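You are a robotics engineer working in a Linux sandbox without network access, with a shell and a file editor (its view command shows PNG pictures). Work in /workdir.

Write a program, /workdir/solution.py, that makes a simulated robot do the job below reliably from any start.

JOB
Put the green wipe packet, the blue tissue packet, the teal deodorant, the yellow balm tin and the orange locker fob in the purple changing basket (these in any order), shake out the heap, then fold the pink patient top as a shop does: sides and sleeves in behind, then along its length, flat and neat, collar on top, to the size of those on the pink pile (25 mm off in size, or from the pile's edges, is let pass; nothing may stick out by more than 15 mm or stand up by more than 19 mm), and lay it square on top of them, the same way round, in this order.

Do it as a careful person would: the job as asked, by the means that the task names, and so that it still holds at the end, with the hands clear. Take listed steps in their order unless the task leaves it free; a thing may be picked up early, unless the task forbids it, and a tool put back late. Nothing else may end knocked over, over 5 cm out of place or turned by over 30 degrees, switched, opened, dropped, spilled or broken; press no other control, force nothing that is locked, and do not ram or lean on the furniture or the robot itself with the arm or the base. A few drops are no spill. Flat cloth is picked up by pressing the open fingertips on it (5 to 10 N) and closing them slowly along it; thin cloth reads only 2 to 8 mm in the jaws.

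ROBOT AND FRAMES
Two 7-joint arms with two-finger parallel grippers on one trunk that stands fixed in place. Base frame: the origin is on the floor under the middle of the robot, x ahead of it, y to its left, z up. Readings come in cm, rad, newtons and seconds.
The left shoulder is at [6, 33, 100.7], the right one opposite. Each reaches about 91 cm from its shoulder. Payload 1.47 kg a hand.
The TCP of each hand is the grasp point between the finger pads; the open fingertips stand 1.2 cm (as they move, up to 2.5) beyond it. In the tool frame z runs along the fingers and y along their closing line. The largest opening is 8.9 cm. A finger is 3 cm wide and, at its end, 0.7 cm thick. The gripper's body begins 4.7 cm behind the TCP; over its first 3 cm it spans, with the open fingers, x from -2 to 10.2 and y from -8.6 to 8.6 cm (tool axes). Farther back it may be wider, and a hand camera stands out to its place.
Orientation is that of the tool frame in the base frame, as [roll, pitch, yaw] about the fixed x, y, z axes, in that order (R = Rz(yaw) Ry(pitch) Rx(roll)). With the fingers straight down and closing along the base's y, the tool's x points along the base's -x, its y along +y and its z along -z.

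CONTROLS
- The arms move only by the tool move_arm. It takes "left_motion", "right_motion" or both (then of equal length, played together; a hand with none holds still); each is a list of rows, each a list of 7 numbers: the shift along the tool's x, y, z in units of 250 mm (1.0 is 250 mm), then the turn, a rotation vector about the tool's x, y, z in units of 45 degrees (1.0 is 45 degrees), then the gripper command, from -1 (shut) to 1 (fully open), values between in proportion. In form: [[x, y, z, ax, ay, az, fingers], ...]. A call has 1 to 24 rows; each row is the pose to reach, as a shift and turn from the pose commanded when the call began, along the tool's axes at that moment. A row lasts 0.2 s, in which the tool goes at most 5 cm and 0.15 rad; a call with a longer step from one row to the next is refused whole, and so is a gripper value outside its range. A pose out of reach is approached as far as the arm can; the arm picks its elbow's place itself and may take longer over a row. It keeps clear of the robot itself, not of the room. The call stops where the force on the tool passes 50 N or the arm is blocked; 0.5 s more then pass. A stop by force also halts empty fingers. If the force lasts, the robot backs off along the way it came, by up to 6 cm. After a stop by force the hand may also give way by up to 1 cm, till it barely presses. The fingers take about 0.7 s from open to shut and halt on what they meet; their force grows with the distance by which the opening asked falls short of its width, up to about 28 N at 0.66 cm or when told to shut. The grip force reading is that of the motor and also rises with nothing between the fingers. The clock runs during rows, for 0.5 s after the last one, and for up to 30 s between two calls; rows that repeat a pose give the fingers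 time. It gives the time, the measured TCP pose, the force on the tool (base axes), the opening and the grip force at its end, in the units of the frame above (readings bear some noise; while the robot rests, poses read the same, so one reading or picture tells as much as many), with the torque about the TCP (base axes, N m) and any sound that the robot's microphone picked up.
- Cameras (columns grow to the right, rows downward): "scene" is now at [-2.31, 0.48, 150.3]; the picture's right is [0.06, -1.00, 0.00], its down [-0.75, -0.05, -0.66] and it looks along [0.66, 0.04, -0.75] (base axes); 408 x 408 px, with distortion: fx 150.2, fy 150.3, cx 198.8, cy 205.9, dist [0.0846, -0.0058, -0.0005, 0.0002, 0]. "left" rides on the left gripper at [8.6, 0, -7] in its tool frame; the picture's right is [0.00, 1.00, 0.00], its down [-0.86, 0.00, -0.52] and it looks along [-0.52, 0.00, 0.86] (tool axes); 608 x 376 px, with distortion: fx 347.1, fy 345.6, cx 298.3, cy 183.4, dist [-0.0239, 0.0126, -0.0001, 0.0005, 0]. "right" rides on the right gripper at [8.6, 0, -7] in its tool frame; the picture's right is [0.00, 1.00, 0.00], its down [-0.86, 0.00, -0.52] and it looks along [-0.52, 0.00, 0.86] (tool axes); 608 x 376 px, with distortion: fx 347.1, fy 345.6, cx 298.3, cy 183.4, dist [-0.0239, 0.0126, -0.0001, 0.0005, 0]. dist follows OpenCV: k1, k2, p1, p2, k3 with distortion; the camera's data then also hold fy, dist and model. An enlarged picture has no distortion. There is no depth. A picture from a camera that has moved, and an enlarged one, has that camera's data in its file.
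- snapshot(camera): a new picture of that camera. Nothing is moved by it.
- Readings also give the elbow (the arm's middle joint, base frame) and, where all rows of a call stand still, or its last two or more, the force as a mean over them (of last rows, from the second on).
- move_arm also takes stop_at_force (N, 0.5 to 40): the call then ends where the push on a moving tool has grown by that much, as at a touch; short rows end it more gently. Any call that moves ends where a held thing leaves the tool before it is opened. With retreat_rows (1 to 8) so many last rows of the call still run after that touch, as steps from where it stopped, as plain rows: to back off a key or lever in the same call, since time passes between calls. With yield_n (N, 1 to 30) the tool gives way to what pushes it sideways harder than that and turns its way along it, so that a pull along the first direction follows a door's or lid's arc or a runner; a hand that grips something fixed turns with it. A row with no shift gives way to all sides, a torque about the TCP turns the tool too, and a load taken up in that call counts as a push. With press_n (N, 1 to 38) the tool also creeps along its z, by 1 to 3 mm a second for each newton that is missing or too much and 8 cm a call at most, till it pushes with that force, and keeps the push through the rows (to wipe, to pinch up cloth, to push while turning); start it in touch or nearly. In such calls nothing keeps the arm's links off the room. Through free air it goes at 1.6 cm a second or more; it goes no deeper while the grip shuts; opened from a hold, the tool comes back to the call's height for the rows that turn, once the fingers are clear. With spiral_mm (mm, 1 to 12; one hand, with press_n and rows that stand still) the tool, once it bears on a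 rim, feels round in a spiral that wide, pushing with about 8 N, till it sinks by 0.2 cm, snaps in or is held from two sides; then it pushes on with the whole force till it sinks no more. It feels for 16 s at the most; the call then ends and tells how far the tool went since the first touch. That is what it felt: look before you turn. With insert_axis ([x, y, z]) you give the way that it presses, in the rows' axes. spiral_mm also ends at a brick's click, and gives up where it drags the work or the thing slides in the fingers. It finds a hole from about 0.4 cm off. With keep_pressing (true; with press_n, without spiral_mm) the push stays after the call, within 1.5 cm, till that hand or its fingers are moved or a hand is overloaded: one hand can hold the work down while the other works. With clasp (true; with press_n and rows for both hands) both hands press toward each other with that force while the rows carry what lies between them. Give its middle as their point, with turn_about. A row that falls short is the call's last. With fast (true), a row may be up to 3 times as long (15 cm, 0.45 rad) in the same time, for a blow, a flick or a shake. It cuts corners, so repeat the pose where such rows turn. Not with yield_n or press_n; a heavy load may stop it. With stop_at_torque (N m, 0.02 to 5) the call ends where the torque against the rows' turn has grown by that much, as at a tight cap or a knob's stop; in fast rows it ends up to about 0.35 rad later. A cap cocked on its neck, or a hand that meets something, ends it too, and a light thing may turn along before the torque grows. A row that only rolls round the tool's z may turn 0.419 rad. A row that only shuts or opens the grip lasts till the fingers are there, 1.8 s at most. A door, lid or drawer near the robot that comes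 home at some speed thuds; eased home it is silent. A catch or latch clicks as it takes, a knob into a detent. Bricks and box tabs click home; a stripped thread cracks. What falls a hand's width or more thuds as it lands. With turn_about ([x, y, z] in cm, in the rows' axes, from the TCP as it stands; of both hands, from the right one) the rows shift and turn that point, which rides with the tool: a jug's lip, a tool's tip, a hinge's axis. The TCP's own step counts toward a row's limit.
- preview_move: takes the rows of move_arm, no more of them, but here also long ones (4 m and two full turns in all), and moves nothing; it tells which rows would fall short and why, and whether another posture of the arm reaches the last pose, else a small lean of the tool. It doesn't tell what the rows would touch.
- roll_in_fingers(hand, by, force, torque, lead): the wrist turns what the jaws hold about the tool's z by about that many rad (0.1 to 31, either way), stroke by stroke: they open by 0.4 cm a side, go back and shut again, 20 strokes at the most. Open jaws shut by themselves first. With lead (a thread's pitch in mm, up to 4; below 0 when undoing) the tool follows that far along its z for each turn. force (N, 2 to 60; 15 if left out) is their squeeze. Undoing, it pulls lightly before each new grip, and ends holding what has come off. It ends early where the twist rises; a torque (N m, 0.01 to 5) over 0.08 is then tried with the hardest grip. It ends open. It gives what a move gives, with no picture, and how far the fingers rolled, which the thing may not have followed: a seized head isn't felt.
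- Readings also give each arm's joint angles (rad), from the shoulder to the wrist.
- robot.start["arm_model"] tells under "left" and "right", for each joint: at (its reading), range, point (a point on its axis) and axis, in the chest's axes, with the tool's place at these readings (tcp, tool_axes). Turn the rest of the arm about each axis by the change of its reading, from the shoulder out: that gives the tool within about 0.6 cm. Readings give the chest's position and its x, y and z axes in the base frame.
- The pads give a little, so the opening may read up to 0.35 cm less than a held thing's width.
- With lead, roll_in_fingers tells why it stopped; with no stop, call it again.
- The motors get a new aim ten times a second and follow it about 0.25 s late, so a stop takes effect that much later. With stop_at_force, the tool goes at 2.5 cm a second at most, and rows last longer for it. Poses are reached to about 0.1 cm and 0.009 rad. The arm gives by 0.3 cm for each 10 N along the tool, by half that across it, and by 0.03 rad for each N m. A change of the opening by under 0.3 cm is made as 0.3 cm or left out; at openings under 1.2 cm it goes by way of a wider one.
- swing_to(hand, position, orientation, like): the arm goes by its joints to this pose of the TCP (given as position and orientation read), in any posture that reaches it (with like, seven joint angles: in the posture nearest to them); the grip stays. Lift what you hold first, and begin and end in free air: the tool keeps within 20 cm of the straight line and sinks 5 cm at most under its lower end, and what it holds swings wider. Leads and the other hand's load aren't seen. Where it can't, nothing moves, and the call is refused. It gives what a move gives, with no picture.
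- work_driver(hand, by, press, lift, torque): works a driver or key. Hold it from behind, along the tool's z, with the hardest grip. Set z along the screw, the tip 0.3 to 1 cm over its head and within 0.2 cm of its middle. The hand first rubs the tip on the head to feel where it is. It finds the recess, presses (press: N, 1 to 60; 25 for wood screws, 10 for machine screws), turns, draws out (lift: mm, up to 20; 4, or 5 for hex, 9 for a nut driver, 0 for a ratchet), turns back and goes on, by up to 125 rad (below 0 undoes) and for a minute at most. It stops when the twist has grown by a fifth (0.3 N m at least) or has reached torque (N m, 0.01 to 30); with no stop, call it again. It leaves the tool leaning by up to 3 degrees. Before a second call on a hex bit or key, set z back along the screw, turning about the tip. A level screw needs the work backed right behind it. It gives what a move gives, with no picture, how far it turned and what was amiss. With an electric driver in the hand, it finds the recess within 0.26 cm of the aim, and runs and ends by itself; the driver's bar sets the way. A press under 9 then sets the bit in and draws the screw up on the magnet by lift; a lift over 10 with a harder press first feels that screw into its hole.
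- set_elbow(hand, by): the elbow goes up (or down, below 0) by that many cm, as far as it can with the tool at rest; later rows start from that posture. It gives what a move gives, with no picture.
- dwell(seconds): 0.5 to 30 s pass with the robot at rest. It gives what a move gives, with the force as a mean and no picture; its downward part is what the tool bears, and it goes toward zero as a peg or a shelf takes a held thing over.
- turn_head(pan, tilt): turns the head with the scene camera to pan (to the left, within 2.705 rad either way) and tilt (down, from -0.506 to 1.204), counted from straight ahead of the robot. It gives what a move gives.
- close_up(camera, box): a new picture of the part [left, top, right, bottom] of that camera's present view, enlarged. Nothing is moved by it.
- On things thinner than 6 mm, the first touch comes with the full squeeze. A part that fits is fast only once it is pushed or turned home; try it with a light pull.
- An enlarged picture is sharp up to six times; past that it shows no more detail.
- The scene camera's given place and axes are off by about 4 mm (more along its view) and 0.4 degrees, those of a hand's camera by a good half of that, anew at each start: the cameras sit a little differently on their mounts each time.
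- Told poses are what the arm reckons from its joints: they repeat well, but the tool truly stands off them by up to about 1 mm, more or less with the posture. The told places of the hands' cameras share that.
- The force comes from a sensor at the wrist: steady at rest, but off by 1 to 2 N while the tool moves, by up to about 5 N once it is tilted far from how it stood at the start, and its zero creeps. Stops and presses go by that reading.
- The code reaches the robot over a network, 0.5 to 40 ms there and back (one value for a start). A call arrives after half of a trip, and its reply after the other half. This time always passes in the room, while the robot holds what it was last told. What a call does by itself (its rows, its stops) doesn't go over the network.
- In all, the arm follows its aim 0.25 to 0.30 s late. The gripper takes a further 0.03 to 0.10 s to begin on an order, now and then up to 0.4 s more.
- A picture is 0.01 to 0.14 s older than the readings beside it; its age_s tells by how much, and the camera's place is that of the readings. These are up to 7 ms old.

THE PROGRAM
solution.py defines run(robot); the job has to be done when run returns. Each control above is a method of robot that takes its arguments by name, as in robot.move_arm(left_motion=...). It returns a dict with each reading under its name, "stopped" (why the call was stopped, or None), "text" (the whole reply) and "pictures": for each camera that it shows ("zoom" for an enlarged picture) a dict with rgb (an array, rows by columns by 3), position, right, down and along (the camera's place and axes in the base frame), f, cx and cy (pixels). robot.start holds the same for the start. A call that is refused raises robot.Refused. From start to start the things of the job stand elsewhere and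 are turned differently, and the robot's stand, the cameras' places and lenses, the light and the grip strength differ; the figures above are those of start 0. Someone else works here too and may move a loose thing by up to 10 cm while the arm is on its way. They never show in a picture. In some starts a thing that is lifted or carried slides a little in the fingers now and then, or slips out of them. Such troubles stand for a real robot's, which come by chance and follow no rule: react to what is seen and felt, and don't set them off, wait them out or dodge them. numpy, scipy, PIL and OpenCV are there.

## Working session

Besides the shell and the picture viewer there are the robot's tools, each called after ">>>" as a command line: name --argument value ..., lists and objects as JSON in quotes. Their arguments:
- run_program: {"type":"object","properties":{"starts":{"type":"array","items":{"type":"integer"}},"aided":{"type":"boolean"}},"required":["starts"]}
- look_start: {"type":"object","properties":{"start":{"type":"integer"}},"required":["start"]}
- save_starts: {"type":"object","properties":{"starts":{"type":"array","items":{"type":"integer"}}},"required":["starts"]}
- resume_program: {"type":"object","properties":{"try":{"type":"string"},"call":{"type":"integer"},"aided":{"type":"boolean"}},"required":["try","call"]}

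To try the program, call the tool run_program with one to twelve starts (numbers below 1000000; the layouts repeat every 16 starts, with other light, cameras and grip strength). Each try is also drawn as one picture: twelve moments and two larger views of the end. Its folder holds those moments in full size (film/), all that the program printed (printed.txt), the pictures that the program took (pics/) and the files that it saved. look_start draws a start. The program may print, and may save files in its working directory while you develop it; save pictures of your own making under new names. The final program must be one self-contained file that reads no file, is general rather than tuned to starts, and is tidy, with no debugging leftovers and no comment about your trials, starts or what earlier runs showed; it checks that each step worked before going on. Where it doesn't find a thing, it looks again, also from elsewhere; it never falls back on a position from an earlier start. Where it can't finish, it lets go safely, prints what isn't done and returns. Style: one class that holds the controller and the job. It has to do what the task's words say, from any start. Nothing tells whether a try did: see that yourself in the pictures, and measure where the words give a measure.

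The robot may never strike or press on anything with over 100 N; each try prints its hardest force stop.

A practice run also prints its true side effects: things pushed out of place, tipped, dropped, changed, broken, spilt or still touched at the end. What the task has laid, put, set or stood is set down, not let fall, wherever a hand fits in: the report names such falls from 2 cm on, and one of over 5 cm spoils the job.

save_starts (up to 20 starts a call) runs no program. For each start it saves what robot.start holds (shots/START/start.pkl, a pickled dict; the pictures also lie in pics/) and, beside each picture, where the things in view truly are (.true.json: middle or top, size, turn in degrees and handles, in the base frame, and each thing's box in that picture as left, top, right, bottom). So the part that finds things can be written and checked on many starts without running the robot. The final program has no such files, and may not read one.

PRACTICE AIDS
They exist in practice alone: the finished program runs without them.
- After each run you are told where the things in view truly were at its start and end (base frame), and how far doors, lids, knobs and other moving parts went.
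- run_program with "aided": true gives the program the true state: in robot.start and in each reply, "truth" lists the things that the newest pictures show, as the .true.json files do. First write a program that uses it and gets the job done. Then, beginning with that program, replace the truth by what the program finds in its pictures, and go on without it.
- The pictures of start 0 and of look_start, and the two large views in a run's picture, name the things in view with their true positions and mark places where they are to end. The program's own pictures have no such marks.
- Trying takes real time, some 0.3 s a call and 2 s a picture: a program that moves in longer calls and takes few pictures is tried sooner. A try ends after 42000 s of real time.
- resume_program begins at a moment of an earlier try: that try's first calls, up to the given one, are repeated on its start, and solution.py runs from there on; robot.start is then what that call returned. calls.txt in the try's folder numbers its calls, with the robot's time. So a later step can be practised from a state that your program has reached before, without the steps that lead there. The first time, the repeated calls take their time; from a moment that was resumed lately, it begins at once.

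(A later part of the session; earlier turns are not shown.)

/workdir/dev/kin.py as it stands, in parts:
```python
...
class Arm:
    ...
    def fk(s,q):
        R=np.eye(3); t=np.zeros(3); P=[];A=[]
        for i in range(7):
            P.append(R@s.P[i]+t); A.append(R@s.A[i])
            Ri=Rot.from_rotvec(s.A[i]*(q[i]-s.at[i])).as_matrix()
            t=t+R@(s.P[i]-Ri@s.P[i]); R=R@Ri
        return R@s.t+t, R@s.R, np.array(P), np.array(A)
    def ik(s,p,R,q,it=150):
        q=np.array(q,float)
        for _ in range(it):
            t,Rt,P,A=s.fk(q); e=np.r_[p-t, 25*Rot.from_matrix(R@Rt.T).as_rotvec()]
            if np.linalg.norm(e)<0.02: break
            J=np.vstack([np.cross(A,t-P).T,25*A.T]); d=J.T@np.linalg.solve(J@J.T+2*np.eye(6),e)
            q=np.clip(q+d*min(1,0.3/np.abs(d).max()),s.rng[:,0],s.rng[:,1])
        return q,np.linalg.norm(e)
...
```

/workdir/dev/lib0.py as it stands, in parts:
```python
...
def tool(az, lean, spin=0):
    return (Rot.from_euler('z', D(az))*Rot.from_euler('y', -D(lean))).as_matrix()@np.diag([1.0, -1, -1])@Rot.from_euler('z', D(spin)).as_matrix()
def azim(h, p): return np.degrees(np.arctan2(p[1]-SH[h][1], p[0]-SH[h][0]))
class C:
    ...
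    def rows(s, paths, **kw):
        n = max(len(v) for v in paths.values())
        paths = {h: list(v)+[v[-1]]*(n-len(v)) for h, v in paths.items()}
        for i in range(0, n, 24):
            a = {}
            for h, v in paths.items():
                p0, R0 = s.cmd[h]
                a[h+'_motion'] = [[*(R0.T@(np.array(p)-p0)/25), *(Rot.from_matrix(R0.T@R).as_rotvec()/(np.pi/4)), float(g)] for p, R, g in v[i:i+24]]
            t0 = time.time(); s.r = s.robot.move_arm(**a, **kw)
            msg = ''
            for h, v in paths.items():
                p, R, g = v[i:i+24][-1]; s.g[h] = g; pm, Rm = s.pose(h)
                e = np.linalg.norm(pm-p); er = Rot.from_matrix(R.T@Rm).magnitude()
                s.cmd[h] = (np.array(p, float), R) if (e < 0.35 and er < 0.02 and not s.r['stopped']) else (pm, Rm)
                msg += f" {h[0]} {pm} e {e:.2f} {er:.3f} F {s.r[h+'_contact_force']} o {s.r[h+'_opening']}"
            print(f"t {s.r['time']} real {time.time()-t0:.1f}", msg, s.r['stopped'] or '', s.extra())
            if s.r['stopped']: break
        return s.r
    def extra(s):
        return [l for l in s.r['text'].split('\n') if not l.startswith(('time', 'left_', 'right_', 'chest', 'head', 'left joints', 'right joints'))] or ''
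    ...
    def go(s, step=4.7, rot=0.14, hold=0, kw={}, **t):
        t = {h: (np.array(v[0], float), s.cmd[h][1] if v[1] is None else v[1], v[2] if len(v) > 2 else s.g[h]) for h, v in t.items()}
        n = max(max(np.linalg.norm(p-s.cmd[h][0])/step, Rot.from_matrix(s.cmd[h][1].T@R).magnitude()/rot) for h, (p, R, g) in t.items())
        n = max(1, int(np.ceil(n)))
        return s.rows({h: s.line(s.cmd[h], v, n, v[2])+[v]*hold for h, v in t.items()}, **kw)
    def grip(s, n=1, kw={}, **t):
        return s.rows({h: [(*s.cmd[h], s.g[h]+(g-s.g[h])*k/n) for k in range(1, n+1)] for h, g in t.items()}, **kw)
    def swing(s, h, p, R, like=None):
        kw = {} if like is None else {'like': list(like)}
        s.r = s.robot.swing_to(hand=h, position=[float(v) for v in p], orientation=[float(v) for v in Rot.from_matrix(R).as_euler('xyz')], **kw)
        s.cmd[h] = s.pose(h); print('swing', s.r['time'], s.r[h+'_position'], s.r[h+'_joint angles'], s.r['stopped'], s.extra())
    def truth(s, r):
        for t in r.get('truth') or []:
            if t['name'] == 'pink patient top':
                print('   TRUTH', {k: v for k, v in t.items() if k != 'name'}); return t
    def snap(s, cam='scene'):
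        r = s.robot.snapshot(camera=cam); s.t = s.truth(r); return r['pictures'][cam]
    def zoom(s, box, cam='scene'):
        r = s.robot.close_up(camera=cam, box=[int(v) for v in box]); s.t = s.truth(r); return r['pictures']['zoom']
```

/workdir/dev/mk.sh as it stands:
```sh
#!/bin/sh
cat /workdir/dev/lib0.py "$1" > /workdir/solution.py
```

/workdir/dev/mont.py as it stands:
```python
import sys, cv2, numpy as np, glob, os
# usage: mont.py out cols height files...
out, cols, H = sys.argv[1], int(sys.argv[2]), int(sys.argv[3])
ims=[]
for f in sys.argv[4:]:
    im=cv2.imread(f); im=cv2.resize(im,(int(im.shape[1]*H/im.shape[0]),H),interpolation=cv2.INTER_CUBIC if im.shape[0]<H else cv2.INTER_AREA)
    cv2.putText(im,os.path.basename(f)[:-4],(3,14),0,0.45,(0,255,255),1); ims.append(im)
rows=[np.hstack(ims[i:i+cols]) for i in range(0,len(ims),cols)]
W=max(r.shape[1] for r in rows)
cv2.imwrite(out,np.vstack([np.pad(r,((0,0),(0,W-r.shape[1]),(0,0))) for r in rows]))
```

View /workdir/pics/m.png

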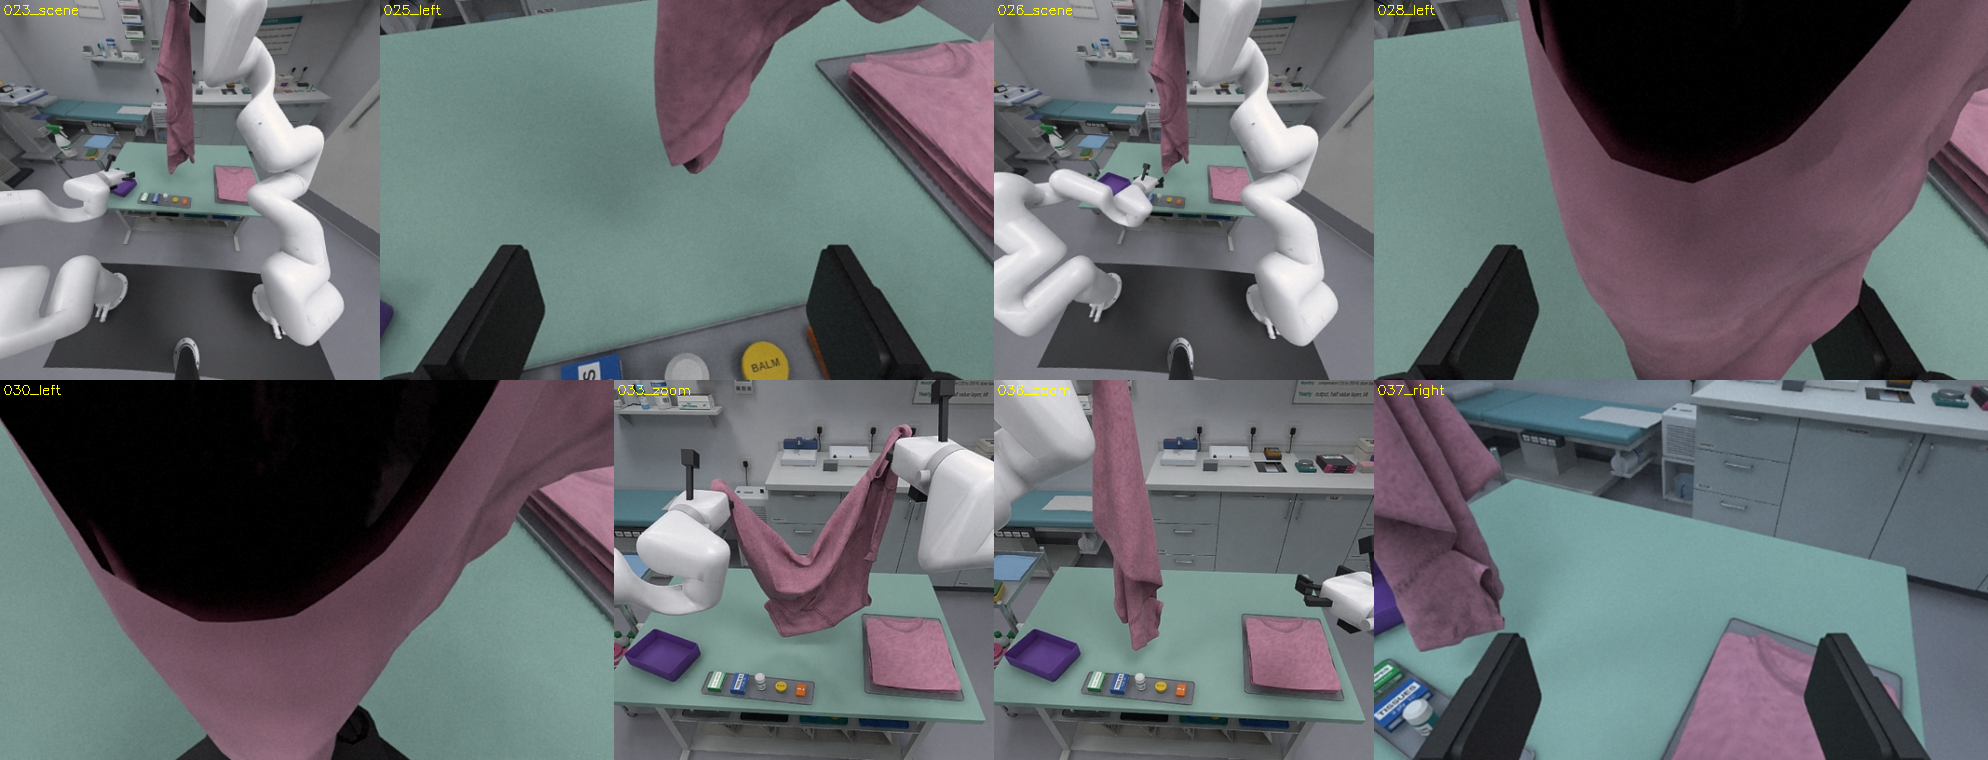

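```bash
cd /workdir; python3 - <<'EOF'
s=open('dev/lib0.py').read()
s=s.replace("""o {s.r[h+'_opening']}\"""","""o {s.r[h+'_opening']} j {np.array(s.r[h+'_joint angles'])}\"""")
s=s.replace("s.r['stopped'] or '', s.extra())\n            if","s.extra())\n            if")
s=s.replace("print('   TRUTH', {k: v for k, v in t.items() if k != 'name'}); return t","print('   TRUTH', {k: v for k, v in t.items() if k not in ('name', 'corners')}); return t")
open('dev/lib0.py','w').write(s)
EOF
cat > dev/e3.py <<'EOF'
def run(robot):
    c = C(robot, {'left': -1, 'right': 1})
    print(c.r['text'])
    c.go(left=([66, 8, 155], tool(-20, 100)), right=([52, -8, 98], tool(35, 60)), hold=3)
    c.snap('scene')
    p = np.array(c.t['own_corners'][2])+[0, 0, 2.0]
    R = tool(azim('right', p), 60)
    c.snap('right')
    c.go(right=(p+R[:, 2]*0.5, R, 1))
    c.snap('right')
    c.grip(right=-1)
    c.go(left=([70, 44, 125], tool(-5, 70)), right=([70, -20, 125], tool(15, 70)))
    c.zoom([100, 50, 300, 250])
    c.go(left=([70, 47, 125], tool(-5, 70)), right=([70, -23, 125], tool(15, 70)))
    c.zoom([100, 50, 300, 250])
    c.go(left=([66, 46, 108], tool(-5, 60)), right=([66, -22, 108], tool(15, 60)))
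    c.go(left=([88, 46, 88], tool(5, 55)), right=([88, -22, 88], tool(10, 55)))
    c.zoom([130, 110, 270, 250])
EOF
dev/mk.sh dev/e3.py
```

```text
(no output)
```

>>> resume_program --try "runs/006_start0" --call 31 --aided true

```text
start 0: the program ran to its end; ended at 63 s after 13 calls; force stops 0; side effects: patient top is still touched; picture: runs/007_start0/film.png
truly, at the start (base frame, cm): green wipe packet middle [56.7, 31.9, 75.4], turned -4.0 degrees; cubicle basket top [66.6, 53.0, 74.4], turned -111.0 degrees; blue tissue packet middle [56.2, 24.5, 75.5], turned -4.0 degrees; teal deodorant middle [55.7, 17.5, 77.5], turned -94.0 degrees; yellow balm tin middle [55.3, 11.1, 75.5], turned -94.0 degrees; orange locker fob middle [54.8, 4.7, 75.2], turned -94.0 degrees; pink patient top middle [80.2, 14.3, 78.4], its own corners (two of the hem, then the upper outer ends) [[70.8, 13.4, 74.4], [81.2, 16.1, 74.2], [72.1, 1.7, 75.2], [73.3, 20.2, 74.1]], the middle of its top edge [91.1, 11.1, 74.5], 12% lying open; toiletries tray middle [55.8, 18.5, 74.4], turned -94.0 degrees
truly, at the end (base frame, cm): green wipe packet middle [56.7, 31.9, 75.4], turned -4.0 degrees; cubicle basket top [66.6, 53.0, 74.4], turned -111.0 degrees; blue tissue packet middle [56.2, 24.5, 75.5], turned -4.0 degrees; teal deodorant middle [55.7, 17.5, 77.5], turned -94.0 degrees; yellow balm tin middle [55.3, 11.1, 75.5], turned -94.0 degrees; orange locker fob middle [54.8, 4.7, 75.2], turned -94.0 degrees; pink patient top middle [80.4, 12.7, 78.4], its own corners (two of the hem, then the upper outer ends) [[87.0, 45.7, 85.4], [65.7, 22.1, 75.5], [90.2, -21.7, 86.6], [72.6, 27.8, 74.1]], the middle of its top edge [64.7, -7.3, 74.2],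 42% lying open; folded pink top middle [74.2, -31.4, 77.3], turned -91.0 degrees; folded pink top middle [74.8, -32.0, 75.4], turned -94.0 degrees; linen tray middle [75.0, -31.9, 74.4], turned -93.0 degrees; purple changing basket middle [66.6, 53.0, 76.5], turned -111.0 degrees; toiletries tray middle [55.8, 18.5, 74.4], turned -94.0 degrees
 e 0.26 0.004 F [0.3, 0.1, 0.2] o 8.88 j [ 0.71 -0.03 -0.38  2.66 -0.45 -0.56  0.23] 
   TRUTH {'centre': [65.5, 5.3, 117.5], 'top_z': 158.2, 'own_corners': [[66.9, 7.4, 152.3], [70.7, 14.6, 120.0], [65.9, 2.7, 83.9], [73.5, 4.8, 107.9]], 'lies_open': 0.07, 'neck': [67.8, 5.8, 92.8]}
   TRUTH {'centre': [65.5, 5.3, 117.5], 'top_z': 158.2, 'own_corners': [[66.9, 7.4, 152.3], [70.7, 14.6, 120.0], [65.9, 2.9, 83.9], [73.6, 4.9, 107.9]], 'lies_open': 0.07, 'neck': [67.8, 5.9, 92.8]}
t 47.5 real 18.3  r [66.02  2.81 85.48] e 0.32 0.010 F [0.6, 0.2, 0.3] o 8.88 j [ 0.73  0.74 -0.27  1.98 -0.18 -0.62  0.3 ] 
   TRUTH {'centre': [66.2, 5.7, 117.6], 'top_z': 158.3, 'own_corners': [[66.9, 7.5, 152.4], [71.1, 15.4, 120.4], [67.6, 3.3, 84.0], [73.5, 3.7, 108.1]], 'lies_open': 0.06, 'neck': [69.4, 6.4, 93.0]}
t 53.2 real 61.5  r [66.01  2.79 85.46] e 0.35 0.010 F [0.4, 0.1, 0.0] o 0.28 j [ 0.73  0.74 -0.27  1.98 -0.18 -0.62  0.3 ] 
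t 57.2 real 39.2  l [ 70.07  43.94 124.96] e 0.10 0.005 F [-0.1, -0.4, -0.6] o 0.28 j [ 1.51 -0.73 -1.4   1.8  -1.13  0.32  0.45] r [ 69.97 -19.82 124.92] e 0.20 0.013 F [0.5, 0.8, -0.5] o 0.32 j [-1.38  0.26  1.63  1.86 -0.76  0.11  0.51] 
   TRUTH {'centre': [70.5, 12.9, 107.3], 'top_z': 128.7, 'own_corners': [[69.7, 43.8, 122.1], [69.1, 22.2, 92.9], [72.5, -19.2, 124.1], [71.1, 28.1, 79.2]], 'lies_open': 0.18, 'neck': [70.9, -7.2, 92.4]}
t 58.8 real 14.8  l [ 70.02  46.94 124.95] e 0.08 0.003 F [0.1, -0.6, -0.6] o 0.28 j [ 1.51 -0.79 -1.4   1.77 -1.1   0.35  0.35] r [ 70.01 -22.88 124.95] e 0.13 0.013 F [0.2, 1.2, -0.5] o 0.32 j [-1.45  0.33  1.68  1.87 -0.79  0.12  0.46] 
   TRUTH {'centre': [70.7, 12.7, 109.4], 'top_z': 128.7, 'own_corners': [[69.7, 46.8, 122.1], [69.3, 21.8, 95.2], [72.6, -22.2, 124.1], [71.9, 28.1, 80.5]], 'lies_open': 0.17, 'neck': [71.4, -7.4, 93.3]}
t 60.4 real 14.7  l [ 66.04  45.96 107.91] e 0.11 0.007 F [0.1, -0.2, -0.4] o 0.28 j [ 1.39 -0.69 -1.59  2.1  -1.29  0.12  0.56] r [ 65.91 -21.97 107.91] e 0.13 0.006 F [0.4, 0.9, -0.6] o 0.32 j [-1.43  0.12  1.49  2.23 -0.77 -0.17  0.56] 
t 63.4 real 31.7  l [88.06 46.   88.05] e 0.08 0.008 F [-0.1, -0.3, -0.3] o 0.28 j [ 2.41 -1.27 -2.18  1.11 -1.7   0.33  0.83] r [ 87.83 -22.07  87.97] e 0.19 0.010 F [0.1, 0.7, -0.4] o 0.32 j [ 0.04  0.98  0.1   1.31 -0.2  -0.1   0.08] 
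   TRUTH {'centre': [80.4, 12.7, 78.4], 'top_z': 92.1, 'own_corners': [[87.0, 45.7, 85.4], [65.7, 22.1, 75.5], [90.2, -21.7, 86.6], [72.6, 27.8, 74.1]], 'lies_open': 0.42, 'neck': [64.7, -7.3, 74.2]}
```

```bash
cd /workdir; R=$(ls -d runs/*/ | tail -1); echo $R; cat $R/printed.txt | cut -c1-400; python3 dev/mont.py pics/m.png 3 480 $(ls $R/pics/*.png | tail -6)
```

```text
runs/007_start0/
taken
t 45.7 real 74.0  l [ 65.95   7.99 154.94] e 0.08 0.005 F [0.0, 0.2, -1.5] o 0.28 j [ 2.62 -0.37 -1.91  1.07 -1.27  0.26  0.84] r [51.82 -8.17 97.93] e 0.26 0.004 F [0.3, 0.1, 0.2] o 8.88 j [ 0.71 -0.03 -0.38  2.66 -0.45 -0.56  0.23] 
   TRUTH {'centre': [65.5, 5.3, 117.5], 'top_z': 158.2, 'own_corners': [[66.9, 7.4, 152.3], [70.7, 14.6, 120.0], [65.9, 2.7, 83.9], [73.5, 4.8, 107.9]], 'lies_open': 0.07, 'neck': [67.8, 5.8, 92.8]}
   TRUTH {'centre': [65.5, 5.3, 117.5], 'top_z': 158.2, 'own_corners': [[66.9, 7.4, 152.3], [70.7, 14.6, 120.0], [65.9, 2.9, 83.9], [73.6, 4.9, 107.9]], 'lies_open': 0.07, 'neck': [67.8, 5.9, 92.8]}
t 47.5 real 18.3  r [66.02  2.81 85.48] e 0.32 0.010 F [0.6, 0.2, 0.3] o 8.88 j [ 0.73  0.74 -0.27  1.98 -0.18 -0.62  0.3 ] 
   TRUTH {'centre': [66.2, 5.7, 117.6], 'top_z': 158.3, 'own_corners': [[66.9, 7.5, 152.4], [71.1, 15.4, 120.4], [67.6, 3.3, 84.0], [73.5, 3.7, 108.1]], 'lies_open': 0.06, 'neck': [69.4, 6.4, 93.0]}
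t 53.2 real 61.5  r [66.01  2.79 85.46] e 0.35 0.010 F [0.4, 0.1, 0.0] o 0.28 j [ 0.73  0.74 -0.27  1.98 -0.18 -0.62  0.3 ] 
t 57.2 real 39.2  l [ 70.07  43.94 124.96] e 0.10 0.005 F [-0.1, -0.4, -0.6] o 0.28 j [ 1.51 -0.73 -1.4   1.8  -1.13  0.32  0.45] r [ 69.97 -19.82 124.92] e 0.20 0.013 F [0.5, 0.8, -0.5] o 0.32 j [-1.38  0.26  1.63  1.86 -0.76  0.11  0.51] 
   TRUTH {'centre': [70.5, 12.9, 107.3], 'top_z': 128.7, 'own_corners': [[69.7, 43.8, 122.1], [69.1, 22.2, 92.9], [72.5, -19.2, 124.1], [71.1, 28.1, 79.2]], 'lies_open': 0.18, 'neck': [70.9, -7.2, 92.4]}
t 58.8 real 14.8  l [ 70.02  46.94 124.95] e 0.08 0.003 F [0.1, -0.6, -0.6] o 0.28 j [ 1.51 -0.79 -1.4   1.77 -1.1   0.35  0.35] r [ 70.01 -22.88 124.95] e 0.13 0.013 F [0.2, 1.2, -0.5] o 0.32 j [-1.45  0.33  1.68  1.87 -0.79  0.12  0.46] 
   TRUTH {'centre': [70.7, 12.7, 109.4], 'top_z': 128.7, 'own_corners': [[69.7, 46.8, 122.1], [69.3, 21.8, 95.2], [72.6, -22.2, 124.1], [71.9, 28.1, 80.5]], 'lies_open': 0.17, 'neck': [71.4, -7.4, 93.3]}
t 60.4 real 14.7  l [ 66.04  45.96 107.91] e 0.11 0.007 F [0.1, -0.2, -0.4] o 0.28 j [ 1.39 -0.69 -1.59  2.1  -1.29  0.12  0.56] r [ 65.91 -21.97 107.91] e 0.13 0.006 F [0.4, 0.9, -0.6] o 0.32 j [-1.43  0.12  1.49  2.23 -0.77 -0.17  0.56] 
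t 63.4 real 31.7  l [88.06 46.   88.05] e 0.08 0.008 F [-0.1, -0.3, -0.3] o 0.28 j [ 2.41 -1.27 -2.18  1.11 -1.7   0.33  0.83] r [ 87.83 -22.07  87.97] e 0.19 0.010 F [0.1, 0.7, -0.4] o 0.32 j [ 0.04  0.98  0.1   1.31 -0.2  -0.1   0.08] 
   TRUTH {'centre': [80.4, 12.7, 78.4], 'top_z': 92.1, 'own_corners': [[87.0, 45.7, 85.4], [65.7, 22.1, 75.5], [90.2, -21.7, 86.6], [72.6, 27.8, 74.1]], 'lies_open': 0.42, 'neck': [64.7, -7.3, 74.2]}
```

View /workdir/pics/m.png

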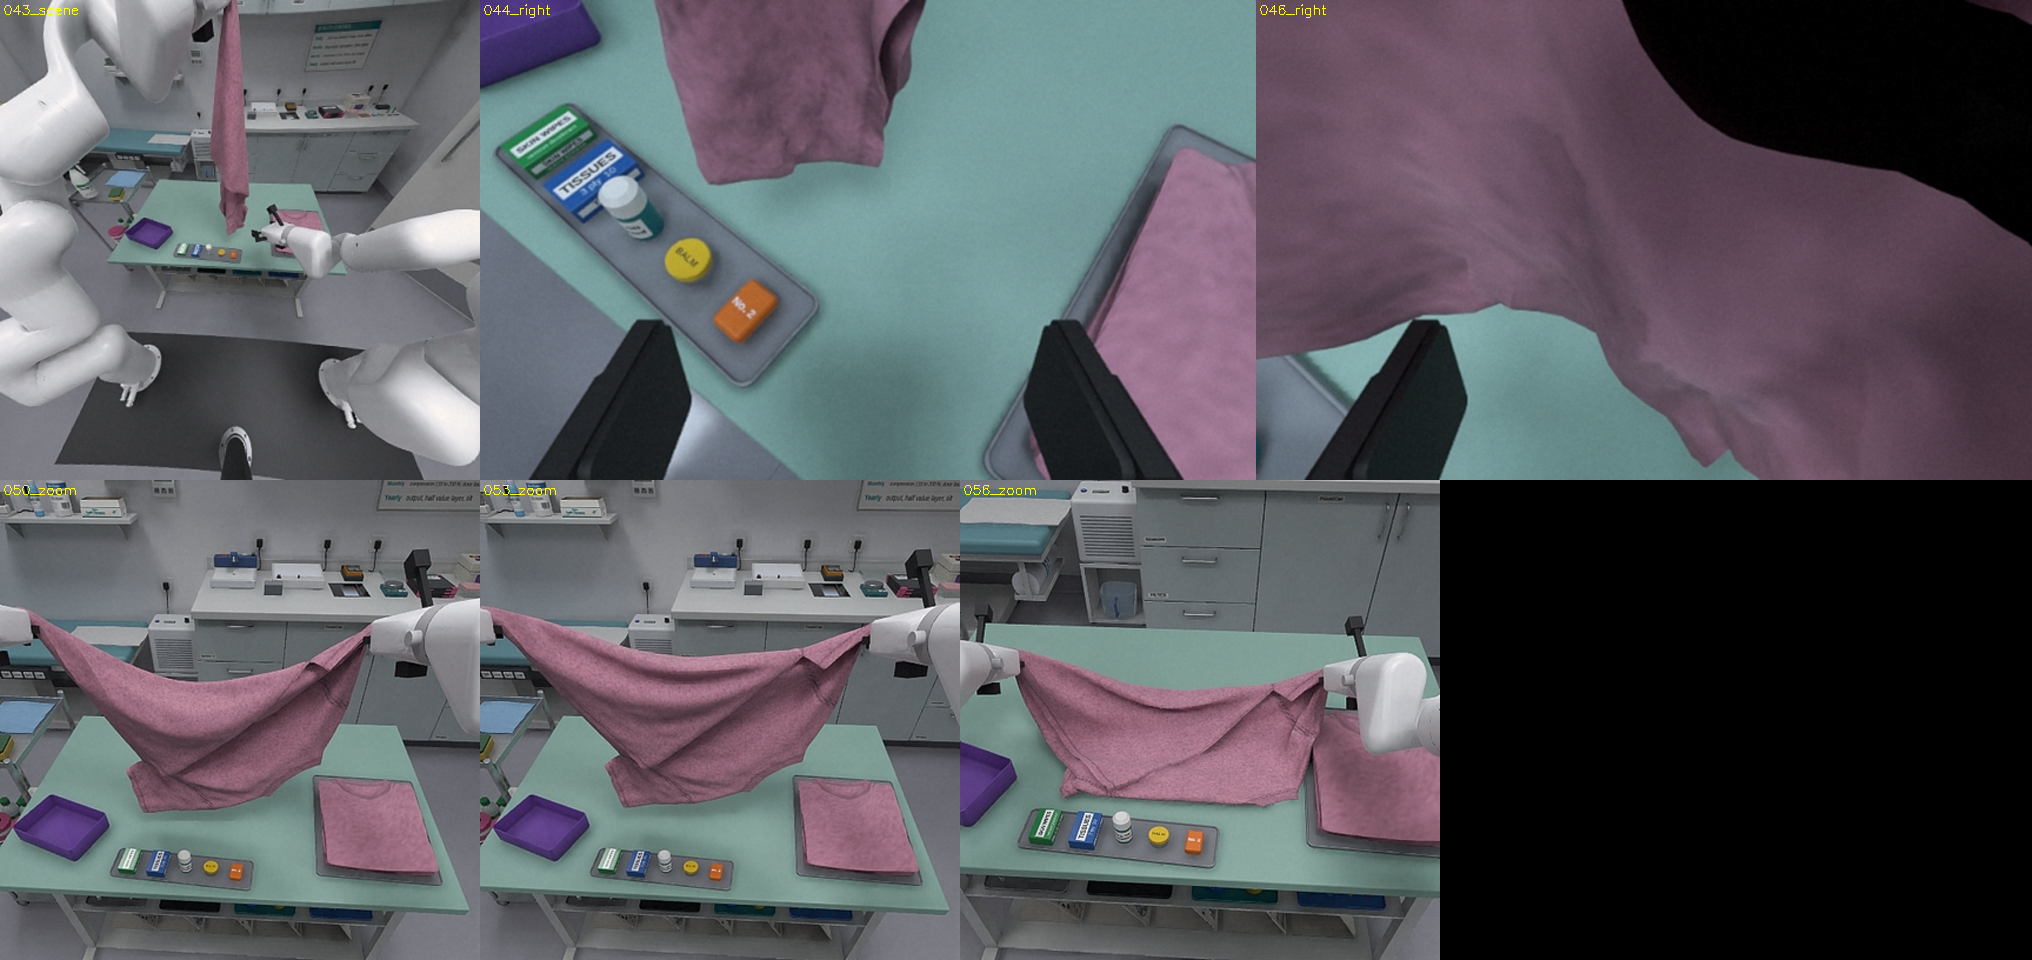

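>>> save_starts --starts '[16,32,48,64,80,96,112,128,144,160,176]'

```text
shots/16: start.pkl, pics/000_scene.true.json, pics/000_right.true.json, pics/000_left.true.json
shots/32: start.pkl, pics/000_scene.true.json, pics/000_right.true.json, pics/000_left.true.json
shots/48: start.pkl, pics/000_scene.true.json, pics/000_right.true.json, pics/000_left.true.json
shots/64: start.pkl, pics/000_scene.true.json, pics/000_right.true.json, pics/000_left.true.json
shots/80: start.pkl, pics/000_scene.true.json, pics/000_right.true.json, pics/000_left.true.json
shots/96: start.pkl, pics/000_scene.true.json, pics/000_right.true.json, pics/000_left.true.json
shots/112: start.pkl, pics/000_scene.true.json, pics/000_right.true.json, pics/000_left.true.json
shots/128: start.pkl, pics/000_scene.true.json, pics/000_right.true.json, pics/000_left.true.json
shots/144: start.pkl, pics/000_scene.true.json, pics/000_right.true.json, pics/000_left.true.json
shots/160: start.pkl, pics/000_scene.true.json, pics/000_right.true.json, pics/000_left.true.json
shots/176: start.pkl, pics/000_scene.true.json, pics/000_right.true.json, pics/000_left.true.json
```

```bash
cd /workdir; python3 -c "
import pickle
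for i in range(0,177,16):
    s=pickle.load(open(f'shots/{i}/start.pkl','rb')); P=s['pictures']
    print(i,s['left_position'],P['scene']['f'],P['scene']['cx'],P['scene']['cy'],P['left']['f'],P['left']['cx'],P['left']['rgb'].shape,P['scene']['rgb'].shape)
import sys; sys.path.insert(0,'dev')
from kin import *
for h in ('left','right'):
    a=Arm(h); sg=1 if h=='left' else -1
    q,e=a.ik(np.array([50,sg*40,105]),tool(0,0.5),[-1.2,0.6,1.3,1.9,-0.7,0.8,0]); print(q.round(2),e,a.fk(q)[2][3])
"
```

```text
0 [35.95, 29.17, 108.92] 150.2 198.8 205.9 347.1 298.3 (376, 608, 3) (408, 408, 3)
16 [42.96, 26.23, 102.0] 185.4 198.8 205.9 347.1 298.3 (376, 608, 3) (408, 408, 3)
32 [40.13, 23.07, 103.98] 138.1 198.8 205.9 347.1 298.3 (376, 608, 3) (408, 408, 3)
48 [50.46, 40.79, 102.01] 175.8 198.8 205.9 347.1 298.3 (376, 608, 3) (408, 408, 3)
64 [37.71, 26.77, 110.1] 163.8 198.8 205.9 347.1 298.3 (376, 608, 3) (408, 408, 3)
80 [40.61, 22.19, 103.22] 156.1 198.8 205.9 347.1 298.3 (376, 608, 3) (408, 408, 3)
96 [47.39, 35.2, 104.12] 178.5 198.8 205.9 347.1 298.3 (376, 608, 3) (408, 408, 3)
112 [37.6, 26.93, 109.64] 194.9 198.8 205.9 347.1 298.3 (376, 608, 3) (408, 408, 3)
128 [37.29, 27.39, 107.63] 176.9 198.8 205.9 347.1 298.3 (376, 608, 3) (408, 408, 3)
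144 [38.52, 25.6, 110.78] 191.1 198.8 205.9 347.1 298.3 (376, 608, 3) (408, 408, 3)
160 [34.34, 18.82, 111.62] 156.5 198.8 205.9 347.1 298.3 (376, 608, 3) (408, 408, 3)
176 [43.9, 30.87, 102.79] 189.6 198.8 205.9 347.1 298.3 (376, 608, 3) (408, 408, 3)
[-2.35  0.71  2.32  2.39 -0.68  0.84  0.33] 0.00023222275176349333 [ -2.84929077  47.35538663 125.22691419]
[-2.35  0.71  2.32  2.39 -0.67  0.84  0.33] 0.0002276511534809909 [ -2.86082874 -47.361682   125.22371802]
```

```bash
cd /workdir; cat > dev/e4.py <<'EOF'
FS = [150.2, 185.4, 138.1, 175.8, 163.8, 156.1, 178.5, 194.9, 176.9, 191.1, 156.5, 189.6]
def pinch(c, h, p, lean, spin=0, az=None):
    R = tool(azim(h, p) if az is None else az, lean, spin)
    c.go(**{h: (np.r_[p[:2], 90], R, 1)})
    c.go(**{h: (np.r_[p[:2], 77.0], R, 1)})
    c.rows({h: [(*c.cmd[h], g) for g in (1, 1, 1, .8, .6, .4, .2, 0, -.2, -.4, -.6, -.8, -1, -1, -1)]}, press_n=7, insert_axis=list(R.T@[0, 0, -1.0]))

def run(robot):
    v = FS.index(robot.start['pictures']['scene']['f'])
    print('variant', v, time.time())
    c = C(robot)
    like = [-1.6, 0.6, 1.7, 2.2, -0.7, 0.8, 0.3]
    c.swing('left', [50, 45, 105], tool(0, 30), like)
    c.swing('right', [50, -20, 105], tool(10, 30), like)
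    sl = v % 2 == 0
    pinch(c, 'right', np.array([73.5, 2.5]) if sl else np.array([71.0, 13.0]), 25 if sl else 35)
    c.go(right=([66, 8, 115], tool(30, 60)))
    c.go(right=([62, 12, 150], tool(38, 100)), left=([50, 40, 110], tool(-20, 70)), hold=6)
    c.zoom([80, 20, 320, 260])
    idx = 3 if sl else 1
    p = np.array(c.t['own_corners'][idx])+[0, 0, 1.5]
    R = tool(azim('left', p), 70)
    c.go(left=(p-R[:, 2]*14, R, 1))
    c.snap('left')
    p = np.array(c.t['own_corners'][idx])+[0, 0, 1.5]
    c.go(left=(p+R[:, 2]*0.5, R, 1))
    c.snap('scene')
    c.grip(left=-1)
    w = 29 if sl else 17
    c.go(left=([66, 13+w, 140], tool(0, 90)), right=([66, 13-w, 140], tool(15, 90)))
    c.zoom([80, 20, 320, 260])
    for i in range(6):
        if abs(c.r['left_contact_force'][1]-c.r['right_contact_force'][1]) > 4: break
        w += 1.5
        c.go(left=([66, 13+w, 140], None), right=([66, 13-w, 140], None))
    c.zoom([80, 20, 320, 260])
    if v < 2: path = [(74, 139), (84, 133), (86, 122), (85, 108), (80, 95), (72, 86), (65, 82)]
    else: path = [(60, 140), (52, 140), (50, 140), (56, 140), (70, 139), (83, 133), (86, 122), (85, 108), (80, 95), (72, 86), (65, 82)]
    n = len(path)
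    lean = [90 if z > 120 else 90-(120-z)*1.0 for x, z in path]
    c.rows({'left': [(np.array([x, 13+w, z]), tool(0, l), -1) for (x, z), l in zip(path, lean)], 'right': [(np.array([x, 13-w, z]), tool(15, l), -1) for (x, z), l in zip(path, lean)]}, fast=True)
    c.zoom([130, 110, 270, 250])
    print('end', time.time())
EOF
dev/mk.sh dev/e4.py
```

```text
(no output)
```

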